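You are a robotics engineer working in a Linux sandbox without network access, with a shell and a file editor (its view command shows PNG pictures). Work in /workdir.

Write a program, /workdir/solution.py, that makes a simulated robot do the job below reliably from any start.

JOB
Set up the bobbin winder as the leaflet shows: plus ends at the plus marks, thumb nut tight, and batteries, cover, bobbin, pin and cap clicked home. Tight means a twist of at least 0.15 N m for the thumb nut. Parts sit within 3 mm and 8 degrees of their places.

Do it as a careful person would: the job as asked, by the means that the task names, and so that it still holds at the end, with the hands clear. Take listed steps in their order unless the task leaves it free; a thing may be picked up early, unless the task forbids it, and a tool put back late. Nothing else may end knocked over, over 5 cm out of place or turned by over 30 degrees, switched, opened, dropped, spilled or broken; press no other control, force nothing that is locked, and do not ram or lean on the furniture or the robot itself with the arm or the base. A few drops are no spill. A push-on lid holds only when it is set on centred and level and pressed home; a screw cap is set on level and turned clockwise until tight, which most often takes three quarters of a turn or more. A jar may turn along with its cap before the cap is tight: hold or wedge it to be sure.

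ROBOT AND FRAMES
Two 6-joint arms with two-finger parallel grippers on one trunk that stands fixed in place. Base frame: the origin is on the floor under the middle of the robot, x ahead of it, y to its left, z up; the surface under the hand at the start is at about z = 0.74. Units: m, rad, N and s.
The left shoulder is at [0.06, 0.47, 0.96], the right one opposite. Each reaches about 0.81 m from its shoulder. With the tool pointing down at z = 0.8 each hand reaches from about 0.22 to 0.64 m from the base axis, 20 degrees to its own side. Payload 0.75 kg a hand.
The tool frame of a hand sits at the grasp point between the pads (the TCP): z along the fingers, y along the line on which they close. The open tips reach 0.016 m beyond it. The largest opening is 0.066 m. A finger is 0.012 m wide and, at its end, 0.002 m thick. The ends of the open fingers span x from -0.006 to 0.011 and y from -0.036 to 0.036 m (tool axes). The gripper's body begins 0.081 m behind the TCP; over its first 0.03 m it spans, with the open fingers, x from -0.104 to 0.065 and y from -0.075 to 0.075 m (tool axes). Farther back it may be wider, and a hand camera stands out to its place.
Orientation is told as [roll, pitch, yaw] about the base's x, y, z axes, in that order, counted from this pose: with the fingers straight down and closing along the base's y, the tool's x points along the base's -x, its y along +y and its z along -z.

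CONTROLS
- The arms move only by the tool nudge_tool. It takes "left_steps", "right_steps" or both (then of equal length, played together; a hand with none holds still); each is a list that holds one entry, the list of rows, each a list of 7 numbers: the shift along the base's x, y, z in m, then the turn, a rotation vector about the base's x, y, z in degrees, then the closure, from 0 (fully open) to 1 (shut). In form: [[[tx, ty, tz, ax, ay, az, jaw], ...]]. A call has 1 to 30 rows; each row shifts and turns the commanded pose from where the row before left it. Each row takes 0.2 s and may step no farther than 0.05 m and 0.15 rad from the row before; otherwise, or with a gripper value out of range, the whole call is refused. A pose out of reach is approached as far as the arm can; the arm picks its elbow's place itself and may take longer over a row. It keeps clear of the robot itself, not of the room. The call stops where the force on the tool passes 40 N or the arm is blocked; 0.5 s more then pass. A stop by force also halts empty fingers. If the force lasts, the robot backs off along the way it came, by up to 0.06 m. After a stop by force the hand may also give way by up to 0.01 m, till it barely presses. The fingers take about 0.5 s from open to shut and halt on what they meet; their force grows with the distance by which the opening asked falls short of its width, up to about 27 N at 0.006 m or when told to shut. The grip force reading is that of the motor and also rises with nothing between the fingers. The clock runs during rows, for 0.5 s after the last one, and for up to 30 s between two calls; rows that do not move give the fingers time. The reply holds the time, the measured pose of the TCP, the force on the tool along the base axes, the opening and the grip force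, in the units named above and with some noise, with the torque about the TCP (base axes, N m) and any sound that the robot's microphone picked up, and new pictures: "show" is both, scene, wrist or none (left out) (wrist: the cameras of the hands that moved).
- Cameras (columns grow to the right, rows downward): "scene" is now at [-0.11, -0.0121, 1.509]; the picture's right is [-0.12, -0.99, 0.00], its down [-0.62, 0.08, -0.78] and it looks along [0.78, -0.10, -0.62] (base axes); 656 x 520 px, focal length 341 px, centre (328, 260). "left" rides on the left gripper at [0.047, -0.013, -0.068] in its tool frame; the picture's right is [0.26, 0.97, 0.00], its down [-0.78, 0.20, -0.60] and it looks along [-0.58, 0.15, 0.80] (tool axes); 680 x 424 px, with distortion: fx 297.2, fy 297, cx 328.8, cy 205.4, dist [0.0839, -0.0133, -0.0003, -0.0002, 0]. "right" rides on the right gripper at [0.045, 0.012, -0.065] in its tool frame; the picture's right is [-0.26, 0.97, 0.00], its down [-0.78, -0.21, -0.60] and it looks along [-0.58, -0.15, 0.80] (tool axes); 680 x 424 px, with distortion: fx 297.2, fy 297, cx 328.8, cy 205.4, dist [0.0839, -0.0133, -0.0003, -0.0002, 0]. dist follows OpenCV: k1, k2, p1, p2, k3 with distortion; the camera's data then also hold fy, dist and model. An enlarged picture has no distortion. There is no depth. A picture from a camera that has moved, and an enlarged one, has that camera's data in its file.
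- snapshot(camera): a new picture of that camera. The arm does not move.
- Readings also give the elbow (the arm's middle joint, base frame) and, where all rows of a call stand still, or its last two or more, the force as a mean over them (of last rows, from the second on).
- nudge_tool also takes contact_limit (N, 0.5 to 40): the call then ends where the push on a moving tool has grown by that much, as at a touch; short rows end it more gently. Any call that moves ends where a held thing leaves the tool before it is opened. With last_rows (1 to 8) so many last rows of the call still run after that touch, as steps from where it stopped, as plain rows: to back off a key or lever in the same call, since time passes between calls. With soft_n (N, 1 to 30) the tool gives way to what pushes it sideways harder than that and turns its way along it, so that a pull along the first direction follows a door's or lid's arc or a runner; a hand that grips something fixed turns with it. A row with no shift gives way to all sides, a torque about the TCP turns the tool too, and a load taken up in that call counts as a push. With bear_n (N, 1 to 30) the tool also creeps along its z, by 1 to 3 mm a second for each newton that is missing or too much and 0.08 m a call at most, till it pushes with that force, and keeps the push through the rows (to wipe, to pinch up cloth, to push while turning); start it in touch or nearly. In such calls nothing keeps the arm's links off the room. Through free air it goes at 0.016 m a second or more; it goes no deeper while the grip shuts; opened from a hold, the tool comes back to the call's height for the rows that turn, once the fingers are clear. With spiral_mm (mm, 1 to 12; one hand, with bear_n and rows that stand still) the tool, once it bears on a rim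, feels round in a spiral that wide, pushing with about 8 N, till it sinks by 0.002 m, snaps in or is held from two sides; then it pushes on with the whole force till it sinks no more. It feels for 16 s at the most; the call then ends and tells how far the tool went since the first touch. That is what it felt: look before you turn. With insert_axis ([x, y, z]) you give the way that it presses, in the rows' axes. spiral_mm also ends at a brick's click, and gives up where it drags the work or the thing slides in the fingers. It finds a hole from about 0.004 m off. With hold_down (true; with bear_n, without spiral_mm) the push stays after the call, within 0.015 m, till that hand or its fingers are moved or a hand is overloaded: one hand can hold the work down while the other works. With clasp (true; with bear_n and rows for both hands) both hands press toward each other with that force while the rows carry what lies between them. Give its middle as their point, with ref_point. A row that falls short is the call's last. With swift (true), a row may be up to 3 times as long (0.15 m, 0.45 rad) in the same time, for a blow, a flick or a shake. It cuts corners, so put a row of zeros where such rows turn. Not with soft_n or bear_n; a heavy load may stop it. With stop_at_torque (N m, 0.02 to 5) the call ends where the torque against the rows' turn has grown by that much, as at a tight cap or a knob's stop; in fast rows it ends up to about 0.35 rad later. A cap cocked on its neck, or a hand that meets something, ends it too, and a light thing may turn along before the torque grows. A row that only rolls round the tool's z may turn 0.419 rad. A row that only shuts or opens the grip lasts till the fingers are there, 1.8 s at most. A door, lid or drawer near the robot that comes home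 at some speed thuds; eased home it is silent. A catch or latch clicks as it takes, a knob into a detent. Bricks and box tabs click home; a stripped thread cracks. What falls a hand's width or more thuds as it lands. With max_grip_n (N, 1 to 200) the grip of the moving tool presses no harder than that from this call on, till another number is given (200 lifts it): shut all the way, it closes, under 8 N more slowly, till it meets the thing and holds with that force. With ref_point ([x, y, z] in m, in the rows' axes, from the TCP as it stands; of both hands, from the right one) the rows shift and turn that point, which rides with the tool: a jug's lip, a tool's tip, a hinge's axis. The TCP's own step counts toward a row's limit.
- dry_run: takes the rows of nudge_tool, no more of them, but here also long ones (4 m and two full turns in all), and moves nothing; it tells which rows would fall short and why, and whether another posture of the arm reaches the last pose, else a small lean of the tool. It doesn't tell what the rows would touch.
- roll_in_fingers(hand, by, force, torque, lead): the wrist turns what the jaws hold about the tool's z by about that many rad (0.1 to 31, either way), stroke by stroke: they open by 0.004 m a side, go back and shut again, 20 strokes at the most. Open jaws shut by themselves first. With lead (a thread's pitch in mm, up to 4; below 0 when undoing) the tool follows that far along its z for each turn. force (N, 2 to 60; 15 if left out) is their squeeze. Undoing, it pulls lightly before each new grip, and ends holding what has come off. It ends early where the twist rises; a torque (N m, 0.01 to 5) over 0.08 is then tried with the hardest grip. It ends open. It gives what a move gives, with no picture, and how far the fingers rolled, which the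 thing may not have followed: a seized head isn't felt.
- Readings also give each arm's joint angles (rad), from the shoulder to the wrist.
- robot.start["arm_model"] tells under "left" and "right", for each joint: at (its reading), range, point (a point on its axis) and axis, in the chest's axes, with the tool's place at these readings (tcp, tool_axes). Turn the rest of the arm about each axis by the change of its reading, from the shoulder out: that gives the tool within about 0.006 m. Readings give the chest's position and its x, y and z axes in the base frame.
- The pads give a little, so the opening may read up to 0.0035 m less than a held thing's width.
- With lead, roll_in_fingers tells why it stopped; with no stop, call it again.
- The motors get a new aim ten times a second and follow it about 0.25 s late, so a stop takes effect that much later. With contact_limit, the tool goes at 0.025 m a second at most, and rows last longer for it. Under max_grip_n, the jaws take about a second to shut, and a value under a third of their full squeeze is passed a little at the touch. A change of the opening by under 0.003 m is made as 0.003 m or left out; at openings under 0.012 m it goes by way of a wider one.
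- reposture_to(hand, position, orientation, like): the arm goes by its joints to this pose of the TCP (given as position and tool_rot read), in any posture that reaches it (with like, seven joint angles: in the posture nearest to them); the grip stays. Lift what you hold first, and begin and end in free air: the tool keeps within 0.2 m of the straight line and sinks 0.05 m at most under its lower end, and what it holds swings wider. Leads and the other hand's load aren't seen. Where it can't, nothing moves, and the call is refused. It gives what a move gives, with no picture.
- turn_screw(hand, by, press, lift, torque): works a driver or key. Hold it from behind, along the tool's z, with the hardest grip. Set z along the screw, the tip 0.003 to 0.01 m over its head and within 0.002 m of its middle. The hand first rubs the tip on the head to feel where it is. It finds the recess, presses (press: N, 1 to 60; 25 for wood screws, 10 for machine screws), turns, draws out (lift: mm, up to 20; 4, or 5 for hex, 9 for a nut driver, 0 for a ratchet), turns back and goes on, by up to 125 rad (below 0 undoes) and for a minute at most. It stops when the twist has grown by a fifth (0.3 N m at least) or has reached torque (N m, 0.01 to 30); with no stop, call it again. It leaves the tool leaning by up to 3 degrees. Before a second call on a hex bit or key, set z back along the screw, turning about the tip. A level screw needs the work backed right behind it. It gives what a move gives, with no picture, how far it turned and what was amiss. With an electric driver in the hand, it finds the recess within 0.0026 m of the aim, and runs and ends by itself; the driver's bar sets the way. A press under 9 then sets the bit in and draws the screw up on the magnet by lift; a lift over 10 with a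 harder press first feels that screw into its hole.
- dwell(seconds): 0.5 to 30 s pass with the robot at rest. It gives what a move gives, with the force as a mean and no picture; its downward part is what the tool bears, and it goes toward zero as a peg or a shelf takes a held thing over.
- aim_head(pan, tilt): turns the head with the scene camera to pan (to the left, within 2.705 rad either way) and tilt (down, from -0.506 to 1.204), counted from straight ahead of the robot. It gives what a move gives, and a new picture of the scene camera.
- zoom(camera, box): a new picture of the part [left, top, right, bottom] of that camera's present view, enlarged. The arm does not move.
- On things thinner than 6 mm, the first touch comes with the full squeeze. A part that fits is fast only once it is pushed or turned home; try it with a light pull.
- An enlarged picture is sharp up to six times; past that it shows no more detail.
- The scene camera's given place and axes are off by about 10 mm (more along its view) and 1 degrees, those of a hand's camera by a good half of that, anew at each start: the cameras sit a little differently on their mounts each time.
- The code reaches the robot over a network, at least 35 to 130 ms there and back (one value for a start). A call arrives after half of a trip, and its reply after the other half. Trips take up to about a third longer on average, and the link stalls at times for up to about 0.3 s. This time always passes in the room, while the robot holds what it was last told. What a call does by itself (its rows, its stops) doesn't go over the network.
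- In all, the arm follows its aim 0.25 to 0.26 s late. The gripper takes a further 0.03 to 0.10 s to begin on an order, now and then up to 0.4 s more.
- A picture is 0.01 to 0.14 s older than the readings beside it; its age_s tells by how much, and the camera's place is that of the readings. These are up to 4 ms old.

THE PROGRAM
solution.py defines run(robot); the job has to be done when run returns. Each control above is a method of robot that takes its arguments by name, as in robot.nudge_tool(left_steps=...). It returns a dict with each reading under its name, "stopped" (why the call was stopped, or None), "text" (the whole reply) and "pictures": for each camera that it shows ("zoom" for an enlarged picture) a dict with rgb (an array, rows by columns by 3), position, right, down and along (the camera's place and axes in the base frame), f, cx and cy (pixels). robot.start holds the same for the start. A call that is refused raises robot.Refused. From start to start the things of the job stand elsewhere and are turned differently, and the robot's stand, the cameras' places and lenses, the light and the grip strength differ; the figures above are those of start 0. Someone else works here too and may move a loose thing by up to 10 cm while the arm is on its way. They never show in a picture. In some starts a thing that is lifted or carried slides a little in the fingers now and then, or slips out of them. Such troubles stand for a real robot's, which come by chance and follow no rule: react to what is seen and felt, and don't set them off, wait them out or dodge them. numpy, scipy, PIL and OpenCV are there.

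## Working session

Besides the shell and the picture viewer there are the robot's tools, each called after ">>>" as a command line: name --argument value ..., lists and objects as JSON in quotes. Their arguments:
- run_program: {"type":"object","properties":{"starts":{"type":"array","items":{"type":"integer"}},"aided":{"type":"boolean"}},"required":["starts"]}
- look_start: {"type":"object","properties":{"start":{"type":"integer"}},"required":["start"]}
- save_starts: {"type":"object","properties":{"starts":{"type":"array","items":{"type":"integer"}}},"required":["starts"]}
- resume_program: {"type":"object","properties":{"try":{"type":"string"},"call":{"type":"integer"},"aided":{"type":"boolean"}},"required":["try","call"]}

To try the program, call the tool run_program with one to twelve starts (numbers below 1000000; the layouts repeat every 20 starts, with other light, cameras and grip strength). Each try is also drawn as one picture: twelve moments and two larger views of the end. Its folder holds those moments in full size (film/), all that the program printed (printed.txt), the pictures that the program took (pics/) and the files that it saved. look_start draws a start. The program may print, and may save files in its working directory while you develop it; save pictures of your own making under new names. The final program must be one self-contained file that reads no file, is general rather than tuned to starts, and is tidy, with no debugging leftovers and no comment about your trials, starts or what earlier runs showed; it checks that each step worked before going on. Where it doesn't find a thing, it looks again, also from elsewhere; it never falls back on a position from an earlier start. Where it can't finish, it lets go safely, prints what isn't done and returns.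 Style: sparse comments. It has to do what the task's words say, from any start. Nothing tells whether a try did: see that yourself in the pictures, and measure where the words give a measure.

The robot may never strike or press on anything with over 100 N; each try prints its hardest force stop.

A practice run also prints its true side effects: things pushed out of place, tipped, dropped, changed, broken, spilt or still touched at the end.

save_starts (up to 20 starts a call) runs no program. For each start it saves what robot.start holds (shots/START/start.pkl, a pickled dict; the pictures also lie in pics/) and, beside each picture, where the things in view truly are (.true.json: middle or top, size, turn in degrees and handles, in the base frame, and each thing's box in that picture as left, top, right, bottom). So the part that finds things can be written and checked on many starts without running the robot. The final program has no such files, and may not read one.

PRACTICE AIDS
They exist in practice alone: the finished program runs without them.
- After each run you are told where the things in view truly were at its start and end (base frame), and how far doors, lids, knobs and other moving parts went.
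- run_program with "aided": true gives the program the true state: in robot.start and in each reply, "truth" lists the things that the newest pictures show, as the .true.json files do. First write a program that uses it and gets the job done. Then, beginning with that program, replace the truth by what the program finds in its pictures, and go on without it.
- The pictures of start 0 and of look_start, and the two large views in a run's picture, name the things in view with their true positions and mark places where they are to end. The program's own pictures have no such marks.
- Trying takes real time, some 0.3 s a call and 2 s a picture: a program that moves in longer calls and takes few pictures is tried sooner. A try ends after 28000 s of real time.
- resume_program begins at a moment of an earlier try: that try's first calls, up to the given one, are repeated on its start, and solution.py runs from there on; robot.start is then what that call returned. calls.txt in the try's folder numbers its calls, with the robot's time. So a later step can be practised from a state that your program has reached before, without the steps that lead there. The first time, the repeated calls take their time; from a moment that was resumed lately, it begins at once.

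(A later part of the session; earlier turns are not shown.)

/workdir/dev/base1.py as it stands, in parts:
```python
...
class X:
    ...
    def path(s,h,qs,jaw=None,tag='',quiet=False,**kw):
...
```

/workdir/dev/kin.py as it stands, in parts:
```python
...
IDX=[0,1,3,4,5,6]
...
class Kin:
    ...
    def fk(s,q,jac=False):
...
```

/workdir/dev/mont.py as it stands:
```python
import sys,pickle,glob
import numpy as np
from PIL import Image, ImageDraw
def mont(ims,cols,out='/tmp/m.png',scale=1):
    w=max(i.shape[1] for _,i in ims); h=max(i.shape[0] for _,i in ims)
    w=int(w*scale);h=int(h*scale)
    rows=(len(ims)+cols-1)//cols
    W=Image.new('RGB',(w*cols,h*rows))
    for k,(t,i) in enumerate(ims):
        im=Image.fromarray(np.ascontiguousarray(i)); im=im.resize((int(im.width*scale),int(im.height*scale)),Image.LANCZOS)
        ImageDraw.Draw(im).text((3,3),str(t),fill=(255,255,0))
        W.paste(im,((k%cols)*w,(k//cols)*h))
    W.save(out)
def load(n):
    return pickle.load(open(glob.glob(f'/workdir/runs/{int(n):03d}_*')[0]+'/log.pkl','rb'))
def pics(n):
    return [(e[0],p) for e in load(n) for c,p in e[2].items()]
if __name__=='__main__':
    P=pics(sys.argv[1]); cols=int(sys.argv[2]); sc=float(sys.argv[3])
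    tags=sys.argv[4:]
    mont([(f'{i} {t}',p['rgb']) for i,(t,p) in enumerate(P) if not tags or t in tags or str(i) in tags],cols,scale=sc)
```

```bash
cd /workdir; grep . runs/010_start0/printed.txt | sed -n '5,110p' | tr -d ',[]' | tr -s ' '
```

```text
{'stopped': None 'text': 'every row is in reach' 'every row is in reach': '' 'pictures': {}}
{'stopped': None 'text': 'right hand would fall short: row 1 (row 1: joint 2 at its end (1 is at the shoulder); short by 0.054 m and 0.0 rad; no clear posture reaches the last pose from here; it does with the tool turned by 0.436 -0.297 0.035 rad about the base axes)' 'right hand would fall short': 'row 1 (row 1: joint 2 at its end (1 is at the shoulder); short by 0.054 m and 0.0 rad; no clear posture reaches the last pose from here; it does with the tool turned by 0.436 -0.297 0.035 rad about the base axes)' 'pictures': {}}
{'stopped': None 'time': 9.8 'right_position': 0.5278 -0.0623 0.8708 'right_tool_rot': -0.15 0.239 -2.967 'right_ft_force': -13.8 -12.9 -1.2 'right_wrist_torque': 0.12 -0.23 0.03 'right_grip_width': 0.066 'right_finger_force': 0.1 'right_joint angles': 0.714 0.874 0.0 0.845 0.009 1.14 -2.623 'right_elbow': 0.2631 -0.2941 1.1071 'chest position': -0.0001 -0.0001 0.9601 'chest axes': 1.0 0.0 0.0 0.0 1.0 0.0 0.0 0.0 1.0 'head pan tilt': -0.124 0.674 'pictures': {}}
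 right q 0.71 0.87 0.82 0.01 1.15 -2.62 dq 2 37 8 -2 -1 2 dp -3.7 -3.1 -25.4 tool -22. -36. -2. F 6.6 6.3 -0.2 None
x1 716 906 831 9 1152 -2621 0.526 -0.0633 0.8548 -0.136 0.213 -2.964 -1.82 -1.12 -2.47
x2 716 906 831 9 1152 -2621 0.5262 -0.0629 0.8554 -0.136 0.215 -2.964 0.46 0.25 -1.91
x3 714 906 829 9 1152 -2623 0.5263 -0.0628 0.8557 -0.136 0.215 -2.964 0.5 0.93 -1.78
x4 714 906 829 9 1152 -2623 0.5265 -0.063 0.856 -0.136 0.215 -2.966 -2.0 -1.43 -2.45
x5 714 906 829 10 1152 -2623 0.5266 -0.063 0.8563 -0.138 0.215 -2.965 -1.87 -1.5 -2.09
x6 714 906 827 10 1152 -2623 0.5272 -0.063 0.8569 -0.138 0.216 -2.965 -4.01 -3.15 -2.13
x7 714 904 822 10 1157 -2623 0.5272 -0.0627 0.859 -0.138 0.216 -2.965 -7.54 -6.03 -2.77
x8 714 904 820 10 1159 -2623 0.5274 -0.0626 0.8595 -0.14 0.218 -2.965 -7.0 -5.95 -2.39
x9 714 904 820 10 1159 -2623 0.5274 -0.0625 0.8595 -0.14 0.218 -2.965 -6.14 -4.7 -2.45
x10 714 904 810 10 1164 -2623 0.5285 -0.0618 0.8628 -0.141 0.222 -2.965 -8.63 -7.09 -1.95
x11 714 904 810 10 1164 -2623 0.5287 -0.0618 0.8631 -0.141 0.222 -2.965 -5.21 -3.99 -1.49
x12 714 904 808 10 1164 -2623 0.5289 -0.0618 0.8633 -0.141 0.223 -2.966 -4.88 -3.89 -1.04
x13 714 904 808 10 1164 -2623 0.529 -0.0617 0.8633 -0.143 0.223 -2.966 -4.01 -2.9 -0.59
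x14 712 904 808 10 1164 -2625 0.5295 -0.0622 0.8634 -0.143 0.223 -2.966 -1.52 -0.74 -0.19
x13 712 904 808 10 1164 -2625 0.5297 -0.0623 0.8638 -0.143 0.223 -2.966 -2.26 -1.66 -0.4
x12 712 904 808 10 1164 -2625 0.5298 -0.0622 0.8637 -0.143 0.223 -2.966 2.29 2.2 0.39
x11 712 904 808 10 1164 -2625 0.5296 -0.0623 0.8635 -0.143 0.223 -2.966 7.63 6.48 1.55
x10 712 904 810 10 1164 -2625 0.5296 -0.0623 0.8635 -0.143 0.223 -2.966 -2.78 -2.39 -0.77
x9 712 904 808 10 1164 -2625 0.5296 -0.0622 0.8636 -0.143 0.223 -2.966 -2.62 -2.73 -0.59
x8 712 904 813 10 1162 -2625 0.5289 -0.0628 0.8618 -0.141 0.22 -2.965 8.6 7.25 1.45
x7 712 904 813 10 1162 -2625 0.5287 -0.0629 0.8616 -0.141 0.22 -2.965 8.56 6.91 1.23
x6 712 904 815 10 1162 -2625 0.5285 -0.0629 0.8614 -0.139 0.22 -2.965 7.47 6.1 0.94
x5 712 904 819 10 1161 -2625 0.5278 -0.0634 0.8602 -0.139 0.218 -2.964 9.95 8.56 0.96
x4 712 904 820 10 1159 -2625 0.5277 -0.0634 0.86 -0.139 0.218 -2.964 9.08 7.29 1.23
x3 712 904 822 10 1159 -2625 0.5276 -0.0634 0.8599 -0.139 0.218 -2.964 8.21 6.49 0.89
x2 712 902 822 10 1159 -2625 0.5275 -0.0634 0.8598 -0.139 0.218 -2.964 7.07 5.92 0.67
x1 712 902 822 10 1159 -2625 0.5274 -0.0634 0.8598 -0.139 0.218 -2.964 6.26 4.93 0.54
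x0 712 902 824 10 1157 -2625 0.5273 -0.0634 0.8598 -0.139 0.218 -2.964 5.54 4.74 0.31
x1 714 902 824 10 1157 -2625 0.5273 -0.0634 0.8598 -0.139 0.218 -2.964 5.06 4.12 0.18
x2 714 902 824 10 1157 -2625 0.5273 -0.0633 0.8599 -0.139 0.218 -2.964 0.64 0.42 -1.13
x3 714 902 824 10 1157 -2625 0.5273 -0.0633 0.8601 -0.139 0.218 -2.964 0.29 -0.21 -0.79
x4 714 902 824 10 1157 -2625 0.5274 -0.0632 0.8603 -0.139 0.218 -2.964 0.05 0.35 -0.92
x5 712 902 824 10 1157 -2625 0.5275 -0.0632 0.8604 -0.139 0.218 -2.964 -0.48 0.49 -0.8
x6 712 902 822 10 1157 -2625 0.5276 -0.0633 0.8606 -0.139 0.218 -2.964 -0.2 0.44 -0.94
pitch1 712 901 822 10 1157 -2625 0.5276 -0.0633 0.8607 -0.139 0.218 -2.965 -0.19 0.03 -0.61
pitch2 712 901 822 10 1157 -2625 0.5277 -0.0632 0.8606 -0.139 0.22 -2.964 2.88 2.02 0.52
pitch3 712 901 822 10 1157 -2625 0.5277 -0.0631 0.8606 -0.139 0.22 -2.964 3.32 2.87 0.61
pitch4 712 901 824 10 1157 -2625 0.5277 -0.0631 0.8606 -0.139 0.22 -2.964 2.94 2.56 0.22
pitch5 714 901 840 5 1138 -2625 0.5279 -0.0639 0.8558 -0.136 0.224 -2.962 11.07 9.17 0.63
pitch6 714 901 841 5 1136 -2625 0.5278 -0.0637 0.8557 -0.138 0.226 -2.964 11.48 10.03 0.38
pitch7 714 901 841 5 1136 -2625 0.5278 -0.0638 0.8557 -0.138 0.224 -2.964 10.61 9.08 0.15
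pitch8 714 901 848 5 1126 -2625 0.5283 -0.0637 0.8541 -0.138 0.229 -2.963 12.41 10.06 0.2
pitch9 714 899 850 5 1126 -2625 0.5281 -0.0637 0.8541 -0.138 0.229 -2.962 11.41 9.4 -0.04
pitch10 714 899 850 5 1126 -2625 0.5279 -0.0637 0.8542 -0.138 0.229 -2.962 10.15 8.29 -0.12
pitch9 714 899 852 5 1126 -2625 0.5277 -0.0639 0.8539 -0.138 0.227 -2.962 12.32 10.96 0.03
pitch8 714 897 853 5 1124 -2625 0.5276 -0.064 0.854 -0.138 0.227 -2.962 11.84 10.03 -0.16
pitch7 714 897 853 3 1124 -2625 0.5275 -0.064 0.854 -0.138 0.227 -2.962 10.22 8.5 -0.33
pitch6 714 897 855 3 1124 -2625 0.5275 -0.064 0.8541 -0.138 0.227 -2.962 9.75 7.89 -0.84
pitch5 714 895 853 7 1126 -2625 0.5269 -0.0638 0.8545 -0.14 0.225 -2.962 -6.4 -5.38 -3.08
pitch4 714 895 840 5 1141 -2625 0.5276 -0.0633 0.8592 -0.14 0.227 -2.962 -3.6 -3.25 -1.84
pitch3 714 895 840 5 1141 -2625 0.5276 -0.0633 0.8594 -0.14 0.227 -2.962 1.93 1.3 -0.5
pitch2 714 895 834 9 1150 -2625 0.5271 -0.0631 0.8612 -0.139 0.222 -2.964 -8.24 -7.29 -2.43
pitch1 714 895 833 9 1150 -2625 0.5274 -0.063 0.8617 -0.139 0.223 -2.964 -8.75 -7.36 -2.28
pitch0 714 895 831 9 1150 -2625 0.5275 -0.063 0.862 -0.141 0.223 -2.964 -5.48 -4.64 -1.14
```

```bash
cd /workdir
python3 - <<'E'
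import sys; sys.path.insert(0,'dev')
from kin import *; from mont import *
np.set_printoptions(linewidth=200,suppress=True,precision=3)
d=pickle.load(open('shots/0/start.pkl','rb')); K=Kin(d,'right')
L=[e for e in load(6) if e[0].startswith('st')]
D=[];T=[];T2=[]
for e in L:
    r=e[1]; q=np.array(r['right_joint angles'])[IDX]; p,R,J=K.fk(q,True)
    F=np.array(r['right_ft_force']); M=np.array(r['right_wrist_torque'])
    w=p-0.2*R[:,2]
    Jw=J[:3]+np.cross(J[3:].T,w-p).T
    T.append(np.r_[Jw[:,:3].T@F,J[3:,3:].T@M]); T2.append(np.r_[J[:3,:3].T@F,J[3:,3:].T@M]); D.append(q-e[3]['right'])
D=np.array(D);T=np.array(T);T2=np.array(T2)
for TT in (T,T2):
  for j in range(6):
    A=np.c_[D[:,j],np.ones(len(D))]; c=np.linalg.lstsq(A,TT[:,j],rcond=None)[0]
    print(j,'K',c[0],'bias',-c[1]/c[0],'rms',np.std(TT[:,j]-A@c),'range',np.percentile(TT[:,j],[2,98]),np.percentile(D[:,j],[2,98]))
sel=[i for i,e in enumerate(L) if e[0]=='st1']
print(np.c_[1000*D[sel,1],T[sel,1],T2[sel,1],1000*D[sel,2],T[sel,2]].round(1).T)
E
```

```text
0 K 60.85928683571099 bias -0.001241334597943663 rms 0.275049879347397 range [-0.591  0.67 ] [-0.004  0.003]
1 K 76.23982568672541 bias 0.032584502419056305 rms 0.3664966998130618 range [-1.61   2.554] [0.013 0.066]
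2 K 11.948036448269766 bias -0.04690654040703919 rms 0.7396732093020403 range [-1.261  1.414] [-0.05 -0.03]
3 K 2.370766548467067 bias -0.0011928774767345828 rms 0.054865822429943874 range [-0.085  0.094] [-0.002  0.009]
4 K 5.505624162432145 bias 0.057585299816844425 rms 0.18948753887192152 range [-0.266  0.289] [0.05  0.069]
5 K 2.245190048222725 bias -0.002345402517909693 rms 0.032218599661815346 range [-0.067  0.068] [-0.009  0.01 ]
0 K 67.85021401848084 bias -0.0011952701155001626 rms 0.30514279372693315 range [-0.654  0.739] [-0.004  0.003]
1 K 30.924207371359525 bias 0.024558986142383797 rms 1.3802233073909134 range [-2.396  2.879] [0.013 0.066]
2 K 39.468431998496264 bias -0.05213947162798878 rms 2.189727973818555 range [-3.09   4.451] [-0.05 -0.03]
3 K 2.370766548467067 bias -0.0011928774767345828 rms 0.054865822429943874 range [-0.085  0.094] [-0.002  0.009]
4 K 5.505624162432145 bias 0.057585299816844425 rms 0.18948753887192152 range [-0.266  0.289] [0.05  0.069]
5 K 2.245190048222725 bias -0.002345402517909693 rms 0.032218599661815346 range [-0.067  0.068] [-0.009  0.01 ]
[[ 16.5  10.5  16.5  13.5  16.5  13.5  12.5   6.5  15.5  23.5  31.5  39.5  47.5  54.5  62.5  66.5  62.5  63.5  66.5  65.5  66.5  65.5  68.5  67.5  59.5  50.5  42.5  34.5  26.5  21.5  13.5  14.5]
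 [ -1.   -1.6  -1.1  -1.4  -1.2  -1.7  -0.9  -1.9  -1.8  -0.4  -0.3   1.4   1.4   2.3   2.2   2.8   1.8   2.5   2.7   2.5   2.7   2.5   2.7   2.4   2.    1.8   0.4   0.1  -0.8  -1.4  -1.   -1.5]
 [  1.   -1.7   2.5   0.1   1.5  -0.5   1.4  -3.    1.7   2.3  -1.8  -1.5   0.1   0.3   2.2   2.7  -0.7   1.4   2.1   1.4   3.    0.4   3.1   1.    2.9  -0.6   1.7  -0.4  -1.9   2.   -1.2  -1.4]
 [-35.6 -35.6 -35.6 -35.6 -33.6 -33.6 -33.6 -24.6 -29.6 -31.6 -35.6 -31.6 -38.6 -38.6 -38.6 -40.6 -40.6 -40.6 -42.6 -42.6 -42.6 -43.6 -43.6 -43.6 -45.6 -40.6 -42.6 -42.6 -42.6 -43.6 -43.6 -42.6]
 [  0.6  -0.8   1.4   0.1   0.9  -0.2   0.8  -1.5   1.    1.3  -1.   -0.9  -0.   -0.    1.    1.3  -0.5   0.6   0.9   0.6   1.4   0.1   1.5   0.4   1.4  -0.4   0.9  -0.2  -1.    1.1  -0.6  -0.7]]
```

```bash
cd /workdir
cat > dev/vis.py <<'E'
import cv2
import numpy as np
from scipy.spatial.transform import Rotation as Rot

MM = 1e-3


def turn(v):
    return cv2.Rodrigues(np.asarray(v, float))[0]


def turn_vec(R):
    return Rot.from_matrix(R).as_rotvec()


def frame(R=None, p=(0, 0, 0)):
    T = np.eye(4)
    if R is not None:
        T[:3, :3] = R
    T[:3, 3] = p
    return T


def twist(x):
    return frame(turn(x[3:]), x[:3])


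def inv(T):
    return frame(T[:3, :3].T, -T[:3, :3].T @ T[:3, 3])


def apply(T, P):
    return np.asarray(P, float) @ T[:3, :3].T + T[:3, 3]


def unit(v):
    v = np.asarray(v, float)
    return v / np.maximum(np.linalg.norm(v, axis=-1, keepdims=True), 1e-12)


class Shot:
    """A picture with its lens; points are given in the camera's frame."""

    def __init__(self, pic):
        self.rgb = np.asarray(pic["rgb"], np.float32)
        self.h, self.w = self.rgb.shape[:2]
        self.f = np.array([pic["f"], pic.get("fy", pic["f"])])
        self.c = np.array([pic["cx"], pic["cy"]]) - 0.5
        self.dist = np.asarray(pic.get("dist", np.zeros(5)), float)
        axes = np.array([pic["right"], pic["down"], pic["along"]]).T
        self.given = frame(Rot.from_matrix(axes).as_matrix(), pic["position"])
        self.smooth = cv2.GaussianBlur(self.rgb, (0, 0), 0.8)
        self.blocked = np.zeros((self.h, self.w), np.uint8)

    def project(self, P):
        P = np.asarray(P, float)
        xy = np.clip(P[..., :2] / np.maximum(P[..., 2:], 1e-3), -8, 8)
        if self.dist.any():
            k1, k2, p1, p2, k3 = self.dist
            x, y = xy[..., 0], xy[..., 1]
            r2 = np.minimum(x * x + y * y, 3.0)
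            k = 1 + r2 * (k1 + r2 * (k2 + r2 * k3))
            xy = np.stack([x * k + 2 * p1 * x * y + p2 * (r2 + 2 * x * x),
                           y * k + p1 * (r2 + 2 * y * y) + 2 * p2 * x * y], -1)
        return xy * self.f + self.c

    def rays(self, uv):
        uv = np.asarray(uv, float)
        xy = (uv - self.c) / self.f
        P = np.concatenate([xy, np.ones_like(xy[..., :1])], -1)
        for _ in range(8 if self.dist.any() else 0):
            P[..., :2] += 0.85 * (uv - self.project(P)) / self.f
        return P

    def sample(self, uv, image=None):
        image = self.smooth if image is None else image
        uv = np.asarray(uv, np.float32)
        flat = uv.reshape(-1, uv.shape[-2], 2)
        out = cv2.remap(image, flat[..., 0], flat[..., 1], cv2.INTER_LINEAR, borderMode=cv2.BORDER_REPLICATE)
        return out.reshape(uv.shape[:-1] + image.shape[2:])

    def clear(self, uv, margin=3):
        u, v = np.round(uv[..., 0]).astype(int), np.round(uv[..., 1]).astype(int)
        inside = (u >= margin) & (u < self.w - margin) & (v >= margin) & (v < self.h - margin)
        return inside & (self.blocked[np.clip(v, 0, self.h - 1), np.clip(u, 0, self.w - 1)] == 0)


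# An edge row: point, tangent, direction across it, and the colour weights that fall across it.
def line(a, b, across, colour, step=3.0, trim=1.0):
    a, b = np.array(a, float), np.array(b, float)
    length = np.linalg.norm(b - a)
    t = (b - a) / length
    s = np.linspace(trim, length - trim, max(2, int(length / step)))
    return np.array([[*(a + t * k) * MM, *t, *across, *colour] for k in s])


def ring(centre, radius, colour, n=24):
    a = np.arange(n) * 2 * np.pi / n
    out = np.c_[np.cos(a), np.sin(a), 0 * a]
    tangent = np.c_[-np.sin(a), np.cos(a), 0 * a]
    return np.c_[(np.array(centre) + radius * out) * MM, tangent, out, np.tile(colour, (n, 1))]


def outline(x0, x1, y0, y1, z, colour, step=3.0, trim=1.0):
    return np.vstack([line((x0, y0, z), (x1, y0, z), (0, -1, 0), colour, step, trim),
                      line((x0, y1, z), (x1, y1, z), (0, 1, 0), colour, step, trim),
                      line((x0, y0, z), (x0, y1, z), (-1, 0, 0), colour, step, trim),
                      line((x1, y0, z), (x1, y1, z), (1, 0, 0), colour, step, trim)])


def seek_edges(shot, T, edges, reach, least=2.5):
    """For each edge row: the picture point found, the edge's normal there, and how strong it is."""
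    P = apply(T, edges[:, :3])
    uv = shot.project(P)
    along = unit(shot.project(P + 2e-4 * edges[:, 3:6] @ T[:3, :3].T) - uv)
    normal = np.c_[along[:, 1], -along[:, 0]]
    across = shot.project(P + 2e-4 * edges[:, 6:9] @ T[:3, :3].T) - uv
    normal *= np.where((across * normal).sum(1) < 0, -1, 1)[:, None]
    s = np.arange(-np.ceil(reach) - 2, np.ceil(reach) + 3)
    track = uv[:, None] + s[None, :, None] * normal[:, None]
    level = sum(shot.sample(track + k * along[:, None]) for k in (-1.5, 0, 1.5)) / 3
    level = np.einsum("nsc,nc->ns", level, edges[:, 9:12])
    free = shot.clear(track) & (P[:, 2:] > 0.01)
    fall = (level[:, :-2] - level[:, 2:]) / 2
    peak = (fall[:, 1:-1] >= fall[:, :-2]) & (fall[:, 1:-1] >= fall[:, 2:]) & (fall[:, 1:-1] > least)
    peak &= free[:, :-4] & free[:, 4:]
    score = np.where(peak, fall[:, 1:-1], 0) * np.exp(-0.5 * (s[2:-2] / (0.8 * reach)) ** 2)
    k, n = score.argmax(1), np.arange(len(P))
    a, b, c = fall[n, k], fall[n, k + 1], fall[n, k + 2]
    offset = s[k + 2] + 0.5 * (a - c) / np.minimum(a - 2 * b + c, -1e-6)
    strength = np.where(score[n, k] > 0, b, 0)
    return uv + np.where(strength > 0, offset, 0)[:, None] * normal, normal, strength, free[:, len(s) // 2]


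def draw_edges(shot, T, edges, reach=4):
    im = shot.rgb.astype(np.uint8).copy()
    im[shot.blocked > 0] = im[shot.blocked > 0] // 2 + np.uint8([0, 0, 60])
    found, normal, strength, free = seek_edges(shot, T, edges, reach)
    uv = shot.project(apply(T, edges[:, :3]))
    for a, b, s, n in zip(uv, found, strength, normal):
        if np.abs(a).max() < 3000:
            good = s > 0 and abs((a - b) @ n) < 1.5
            cv2.circle(im, tuple(np.round(a * 16).astype(int)), 16, (0, 255, 0) if good else (255, 0, 0), -1, cv2.LINE_AA, 4)
    return im
E
cat > dev/ba1.py <<'E'
import sys; sys.path.insert(0,'/workdir/dev')
from mont import *; from vis import *
from scipy.optimize import least_squares
np.set_printoptions(linewidth=200,suppress=True,precision=2)
P=pics(8); cams=pickle.load(open('/workdir/dev/cams8.pkl','rb'))
W=np.ones(3)/3; G=np.array([0,.5,.5]); Rr=np.array([1.,0,0])
par=dict(bx=31,by0=33.3,by1=87.1,p1x=15.6,p2x=-10.1,py=20,pa=3.8,pb=3.8,pw=1.1,pv=1.1,m1x=13.4,m2x=-12.2,my=97.3,ma=.9,mb=3.4,hx=28.5,hy=-15.2,hr=3.1,sx=-27.4,sy=-30.8,sz=7.3,sr=8,tz=30,tr=2.1,cx=13,cz=-9,ci=7.3,co=10.3,cy0=42,cy1=78,cw=2.5)
def plus(x,y,a,b,w,v):
    E=[]
    for s in(-1,1):
        E+=[line((x+s*a,y-w,0),(x+s*a,y+w,0),(s,0,0),-G,trim=.7*w),line((x-v,y+s*b,0),(x+v,y+s*b,0),(0,s,0),-G,trim=.7*v)]
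        for t in(-1,1):
            E+=[line((x+s*v,y+t*w,0),(x+s*a,y+t*w,0),(0,t,0),-G,trim=.9),line((x+t*v,y+s*w,0),(x+t*v,y+s*b,0),(t,0,0),-G,trim=.9)]
    return np.vstack(E)
def ln(n):
    return n
def model(p):
    E=[outline(-55,55,-105,105,0,W,4,3),outline(-p['bx'],p['bx'],p['by0'],p['by1'],0,-W,4.1,2)]
    E+=[plus(p[k],p['py'],p['pa'],p['pb'],p['pw'],p['pv']) for k in('p1x','p2x')]
    E+=[outline(p[k]-p['ma'],p[k]+p['ma'],p['my']-p['mb'],p['my']+p['mb'],0,-W,5,.7) for k in('m1x','m2x')]
    E+=[ring((p['hx'],p['hy'],0),p['hr'],-W,12),ring((p['sx'],p['sy'],p['sz']),p['sr'],-Rr),ring((p['sx'],p['sy'],p['tz']),p['tr'],W,12)]
    for sx in(-1,1):
        for y in(p['cy0'],p['cy1']):
            for s in(-1,1):
                a,b=sorted([sx*p['cx']+s*p['ci'],sx*p['cx']+s*p['co']])
                E.append(outline(a,b,y-p['cw'],y+p['cw'],p['cz'],W,5,.8))
    return np.vstack(E)
groups={0:[0,1],2:[2,3],11:[11,12],15:[15,16,17,18],19:[19,20,21],31:[31,32,33]}
shots={i:Shot(P[i][1]) for g in groups.values() for i in g}
for s in shots.values():
    s.blocked=cv2.dilate(cv2.morphologyEx((s.smooth.max(2)<52).astype(np.uint8),cv2.MORPH_OPEN,np.ones((15,15))),np.ones((9,9)))
T={i:inv(frame(cams[i][0],cams[i][1]*MM)) for i in groups}
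names=list(par); x=np.r_[[par[n] for n in names],np.zeros(6*len(groups))]; x0=x.copy()
def poses(x): return {i:twist(x[len(names)+6*k:][:6]*MM)@T[i] for k,i in enumerate(groups)}
for reach in(4,4,3,2,1.5,1.5):
    E=model(dict(zip(names,x))); M={}
    for i,Ti in poses(x).items():
        for j in groups[i]:
            z=shots[j].f[0]/300
            f,n,s,_=seek_edges(shots[j],Ti,E,reach*z**.8,least=2); M[j]=(f,n,s>0)
    def res(x):
        E=model(dict(zip(names,x))); r=[(x-x0)[:len(names)]*.05]
        for i,Ti in poses(x).items():
            for j in groups[i]:
                f,n,ok=M[j]; r.append(((shots[j].project(apply(Ti,E[ok,:3]))-f[ok])*n[ok]).sum(1)/(shots[j].f[0]/300)**.6)
        return np.concatenate(r)
    s=least_squares(res,x,loss='cauchy',f_scale=max(.25,reach/6),max_nfev=12); x=s.x; print(reach,np.median(np.abs(s.fun)),len(s.fun))
print({n:round(float(v),2) for n,v in zip(names,x)})
E=model(dict(zip(names,x))); Tp=poses(x)
pickle.dump(Tp,open('/workdir/dev/cams8b.pkl','wb'))
mont([(j,draw_edges(shots[j],Tp[i],E)) for i,j in((0,1),(2,3),(11,12),(19,21),(15,16),(31,32))],3,scale=.9)
E
time python3 dev/ba1.py
```

```text
Traceback (most recent call last):
  File "/workdir/dev/ba1.py", line 47, in <module>
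    s=least_squares(res,x,loss='cauchy',f_scale=max(.25,reach/6),max_nfev=12); x=s.x; print(reach,np.median(np.abs(s.fun)),len(s.fun))
  File "/workdir/dev/ba1.py", line 45, in res
    f,n,ok=M[j]; r.append(((shots[j].project(apply(Ti,E[ok,:3]))-f[ok])*n[ok]).sum(1)/(shots[j].f[0]/300)**.6)
                                                      ~^^^^^^^
IndexError: boolean index did not match indexed array along axis 0; size of axis is 548 but size of corresponding boolean axis is 390

real	0m1.150s
user	0m1.056s
sys	0m0.258s
```

View /tmp/m.png

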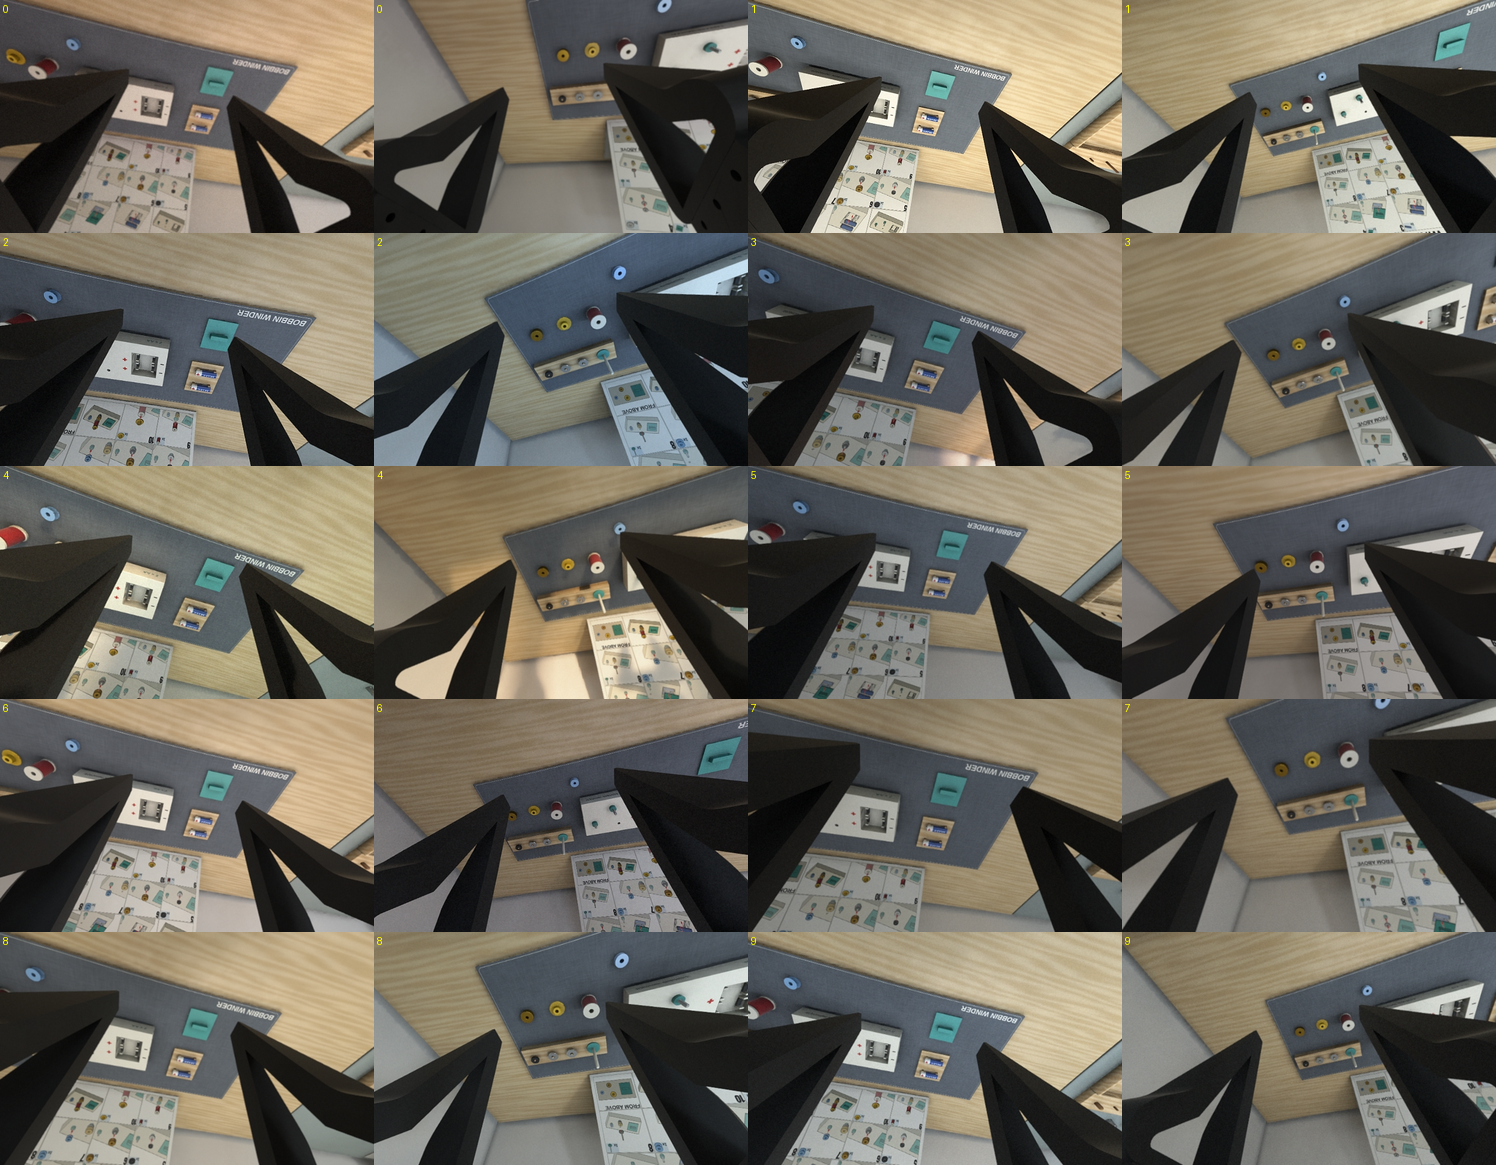

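```bash
cd /workdir; ls; ls dev runs; cat dev/kin.py dev/base1.py dev/mont.py
```

```text
dev
pics
runs
shots
solution.py
start0
dev:
ba0.py
ba1.py
base0.py
base1.py
cams8.pkl
kin.py
mont.py
vis.py

runs:
002_start1
003_start0
004_start0
005_start0
006_start0
007_start0
008_start0
009_start0
010_start0
import numpy as np
from scipy.spatial.transform import Rotation as Rot
R0=np.diag([-1.,1.,-1.])
IDX=[0,1,3,4,5,6]
def rotv(v): return Rot.from_rotvec(v).as_matrix()
class Kin:
    def __init__(s,start,h):
        m=start['arm_model'][h]
        C=np.array(start['chest axes']).T; c=np.array(start['chest position'])
        s.at=np.array(m['at'])[IDX]; s.rng=np.array(m['range'])[IDX]
        s.pt=np.array(m['point'])[IDX]@C.T+c
        a=np.array(m['axis'])[IDX]@C.T; s.ax=a/np.linalg.norm(a,axis=1)[:,None]
        s.tcp=C@np.array(m['tcp'])+c
        s.R=Rot.from_matrix(C@np.array(m['tool_axes']).T).as_matrix()
    def fk(s,q,jac=False):
        R=np.eye(3); t=np.zeros(3); P=[];A=[]
        for i in range(6):
            P.append(R@s.pt[i]+t); A.append(R@s.ax[i])
            Ri=rotv(s.ax[i]*(q[i]-s.at[i]))
            t=t+R@(s.pt[i]-Ri@s.pt[i]); R=R@Ri
        p=R@s.tcp+t; Rt=R@s.R
        if not jac: return p,Rt
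        P=np.array(P);A=np.array(A)
        return p,Rt,np.vstack([np.cross(A,p-P).T,A.T])
    def ik(s,p,R,q):
        q=np.array(q,float)
        for _ in range(60):
            p0,R0_,J=s.fk(q,True)
            e=np.r_[p-p0,Rot.from_matrix(R@R0_.T).as_rotvec()]
            if np.abs(e).max()<1e-7: break
            d=J.T@np.linalg.solve(J@J.T+1e-6*np.eye(6),e)
            q=np.clip(q+d*min(1,0.3/np.abs(d).max()),s.rng[:,0],s.rng[:,1])
        return q,np.abs(e).max()
import pickle
LOG=[]
SH={'left':np.array([.06,.47]),'right':np.array([.06,-.47])}
def rz(a): return rotv([0,0,np.radians(a)])
def lean(h,p,th,roll=0,az=None):
    if az is None:
        d=np.array(p[:2])-SH[h]; az=np.degrees(np.arctan2(d[1],d[0]))
    return rz(az)@rotv([0,-np.radians(th),0])@rz(roll)@R0
class X:
    def __init__(s,robot):
        s.r=robot; s.last=robot.start
        s.K={h:Kin(robot.start,h) for h in SH}
        s.q={h:s.K[h].at.copy() for h in SH}
        s.cmd={h:s.K[h].fk(s.q[h]) for h in SH}
        s.jaw={'left':0,'right':0}
    def log(s,tag,r):
        s.last=r if 'left_position' in r else s.last
        LOG.append((tag,{k:v for k,v in r.items() if k!='pictures'},{c:dict(p) for c,p in r.get('pictures',{}).items()},{h:s.q[h].copy() for h in SH}))
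    def save(s): pickle.dump(LOG,open('log.pkl','wb'))
    def goq(s,h,q,jaw=None,extra=0,tag='',n=None,**kw):
        K=s.K[h]; q0=s.q[h]
        if jaw is not None: s.jaw[h]=jaw
        p0,r0=s.cmd[h]; p,r=K.fk(q)
        if n is None:
            n=1
            while True:
                P=[K.fk(q0+(q-q0)*i/n) for i in range(n+1)]
                if all(np.linalg.norm(a[0]-b[0])<0.035 and Rot.from_matrix(a[1]@b[1].T).magnitude()<0.14 for a,b in zip(P,P[1:])): break
                n+=1+n//5
        rows=[]
        for i in range(1,n+1):
            p1,r1=K.fk(q0+(q-q0)*i/n)
            rows.append([*(p1-p0),*np.degrees(Rot.from_matrix(r1@r0.T).as_rotvec()),s.jaw[h]]); p0,r0=p1,r1
        rows+=[[0]*6+[s.jaw[h]]]*extra
        rows=[[float(v) for v in q_] for q_ in rows]
        while rows:
            rep=s.r.nudge_tool(**{h+'_steps':[rows[:30]]},**kw); rows=rows[30:]
        s.cmd[h]=(p,r); s.q[h]=np.array(q); s.log(tag,rep)
        qm=np.array(rep[h+'_joint angles'])[IDX]
        print(tag,h,'cmd',np.round(p,4),'q',np.round(q,2),'dq',np.round(1000*(qm-q)).astype(int),'err mm',np.round(1000*(np.array(rep[h+'_position'])-p),1),'F',rep[h+'_ft_force'],'w',rep[h+'_grip_width'],rep['stopped'],[k for k in rep if 'reach' in k] or '')
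        return rep
    def go(s,h,p,R,q6=None,**kw):
        q0=s.q[h].copy()
        if q6 is not None: q0[5]=q6
        q,e=s.K[h].ik(np.array(p,float),R,q0)
        if e>1e-4 or q[2]<0.25: print('UNREACHABLE',p,e,q); return None
        return s.goq(h,q,**kw)
    def snap(s,c,tag=''):
        r=s.r.snapshot(camera=c); s.log(tag,r); return r['pictures'][c]
    def zoom(s,c,box,tag=''):
        r=s.r.zoom(camera=c,box=[int(b) for b in box]); s.log(tag,r); return r['pictures']['zoom']
    def zoomat(s,c,pic,P,w,tag=''):
        d=np.array(P)-pic['position']; z=d@pic['along']
        u=pic['cx']+pic['f']*(d@pic['right'])/z; v=pic['cy']+pic['f']*(d@pic['down'])/z
        H,W=pic['rgb'].shape[:2]; hh=w*H/W
        u=np.clip(u,w/2,W-w/2); v=np.clip(v,hh/2,H-hh/2)
        return s.zoom(c,[u-w/2,v-hh/2,u+w/2,v+hh/2],tag)
    def path(s,h,qs,jaw=None,tag='',quiet=False,**kw):
        K=s.K[h]
        if jaw is not None: s.jaw[h]=jaw
        p0,r0=s.cmd[h]; rows=[]
        for q in qs:
            p1,r1=K.fk(q)
            rows.append([float(v) for v in [*(p1-p0),*np.degrees(Rot.from_matrix(r1@r0.T).as_rotvec()),s.jaw[h]]]); p0,r0=p1,r1
        while rows:
            rep=s.r.nudge_tool(**{h+'_steps':[rows[:30]]},**kw); rows=rows[30:]
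        s.cmd[h]=(p0,r0); s.q[h]=np.array(q); s.log(tag,rep)
        qm=np.array(rep[h+'_joint angles'])[IDX]
        Rr=Rot.from_euler('xyz',rep[h+'_tool_rot']).as_matrix()@R0
        if not quiet: print(tag,h,'q',np.round(q,2),'dq',np.round(1000*(qm-q)).astype(int),'dp',np.round(1000*(np.array(rep[h+'_position'])-p0),1),'tool',np.round(1000*Rot.from_matrix(r0.T@Rr).as_rotvec()),'F',rep[h+'_ft_force'],rep['stopped'])
        return rep
    def dither(s,h,tag=''):
        q=s.q[h].copy(); A=np.array([8,36,-20,14,-16,16])*1e-3
        qs=[]
        for k,a in enumerate([1,.85,.7,.55,.4,.25,.1]):
            qs+=[q+A*a*(-1)**k]*3
        return s.path(h,qs+[q]*3,tag=tag)
    def raw(s,h,rows,tag='',**kw):
        rep=s.r.nudge_tool(**{h+'_steps':[[[float(v) for v in r] for r in rows]]},**kw); s.log(tag,rep); return rep
import sys,pickle,glob
import numpy as np
from PIL import Image, ImageDraw
def mont(ims,cols,out='/tmp/m.png',scale=1):
    w=max(i.shape[1] for _,i in ims); h=max(i.shape[0] for _,i in ims)
    w=int(w*scale);h=int(h*scale)
    rows=(len(ims)+cols-1)//cols
    W=Image.new('RGB',(w*cols,h*rows))
    for k,(t,i) in enumerate(ims):
        im=Image.fromarray(np.ascontiguousarray(i)); im=im.resize((int(im.width*scale),int(im.height*scale)),Image.LANCZOS)
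        ImageDraw.Draw(im).text((3,3),str(t),fill=(255,255,0))
        W.paste(im,((k%cols)*w,(k//cols)*h))
    W.save(out)
def load(n):
    return pickle.load(open(glob.glob(f'/workdir/runs/{int(n):03d}_*')[0]+'/log.pkl','rb'))
def pics(n):
    return [(e[0],p) for e in load(n) for c,p in e[2].items()]
if __name__=='__main__':
    P=pics(sys.argv[1]); cols=int(sys.argv[2]); sc=float(sys.argv[3])
    tags=sys.argv[4:]
    mont([(f'{i} {t}',p['rgb']) for i,(t,p) in enumerate(P) if not tags or t in tags or str(i) in tags],cols,scale=sc)
```

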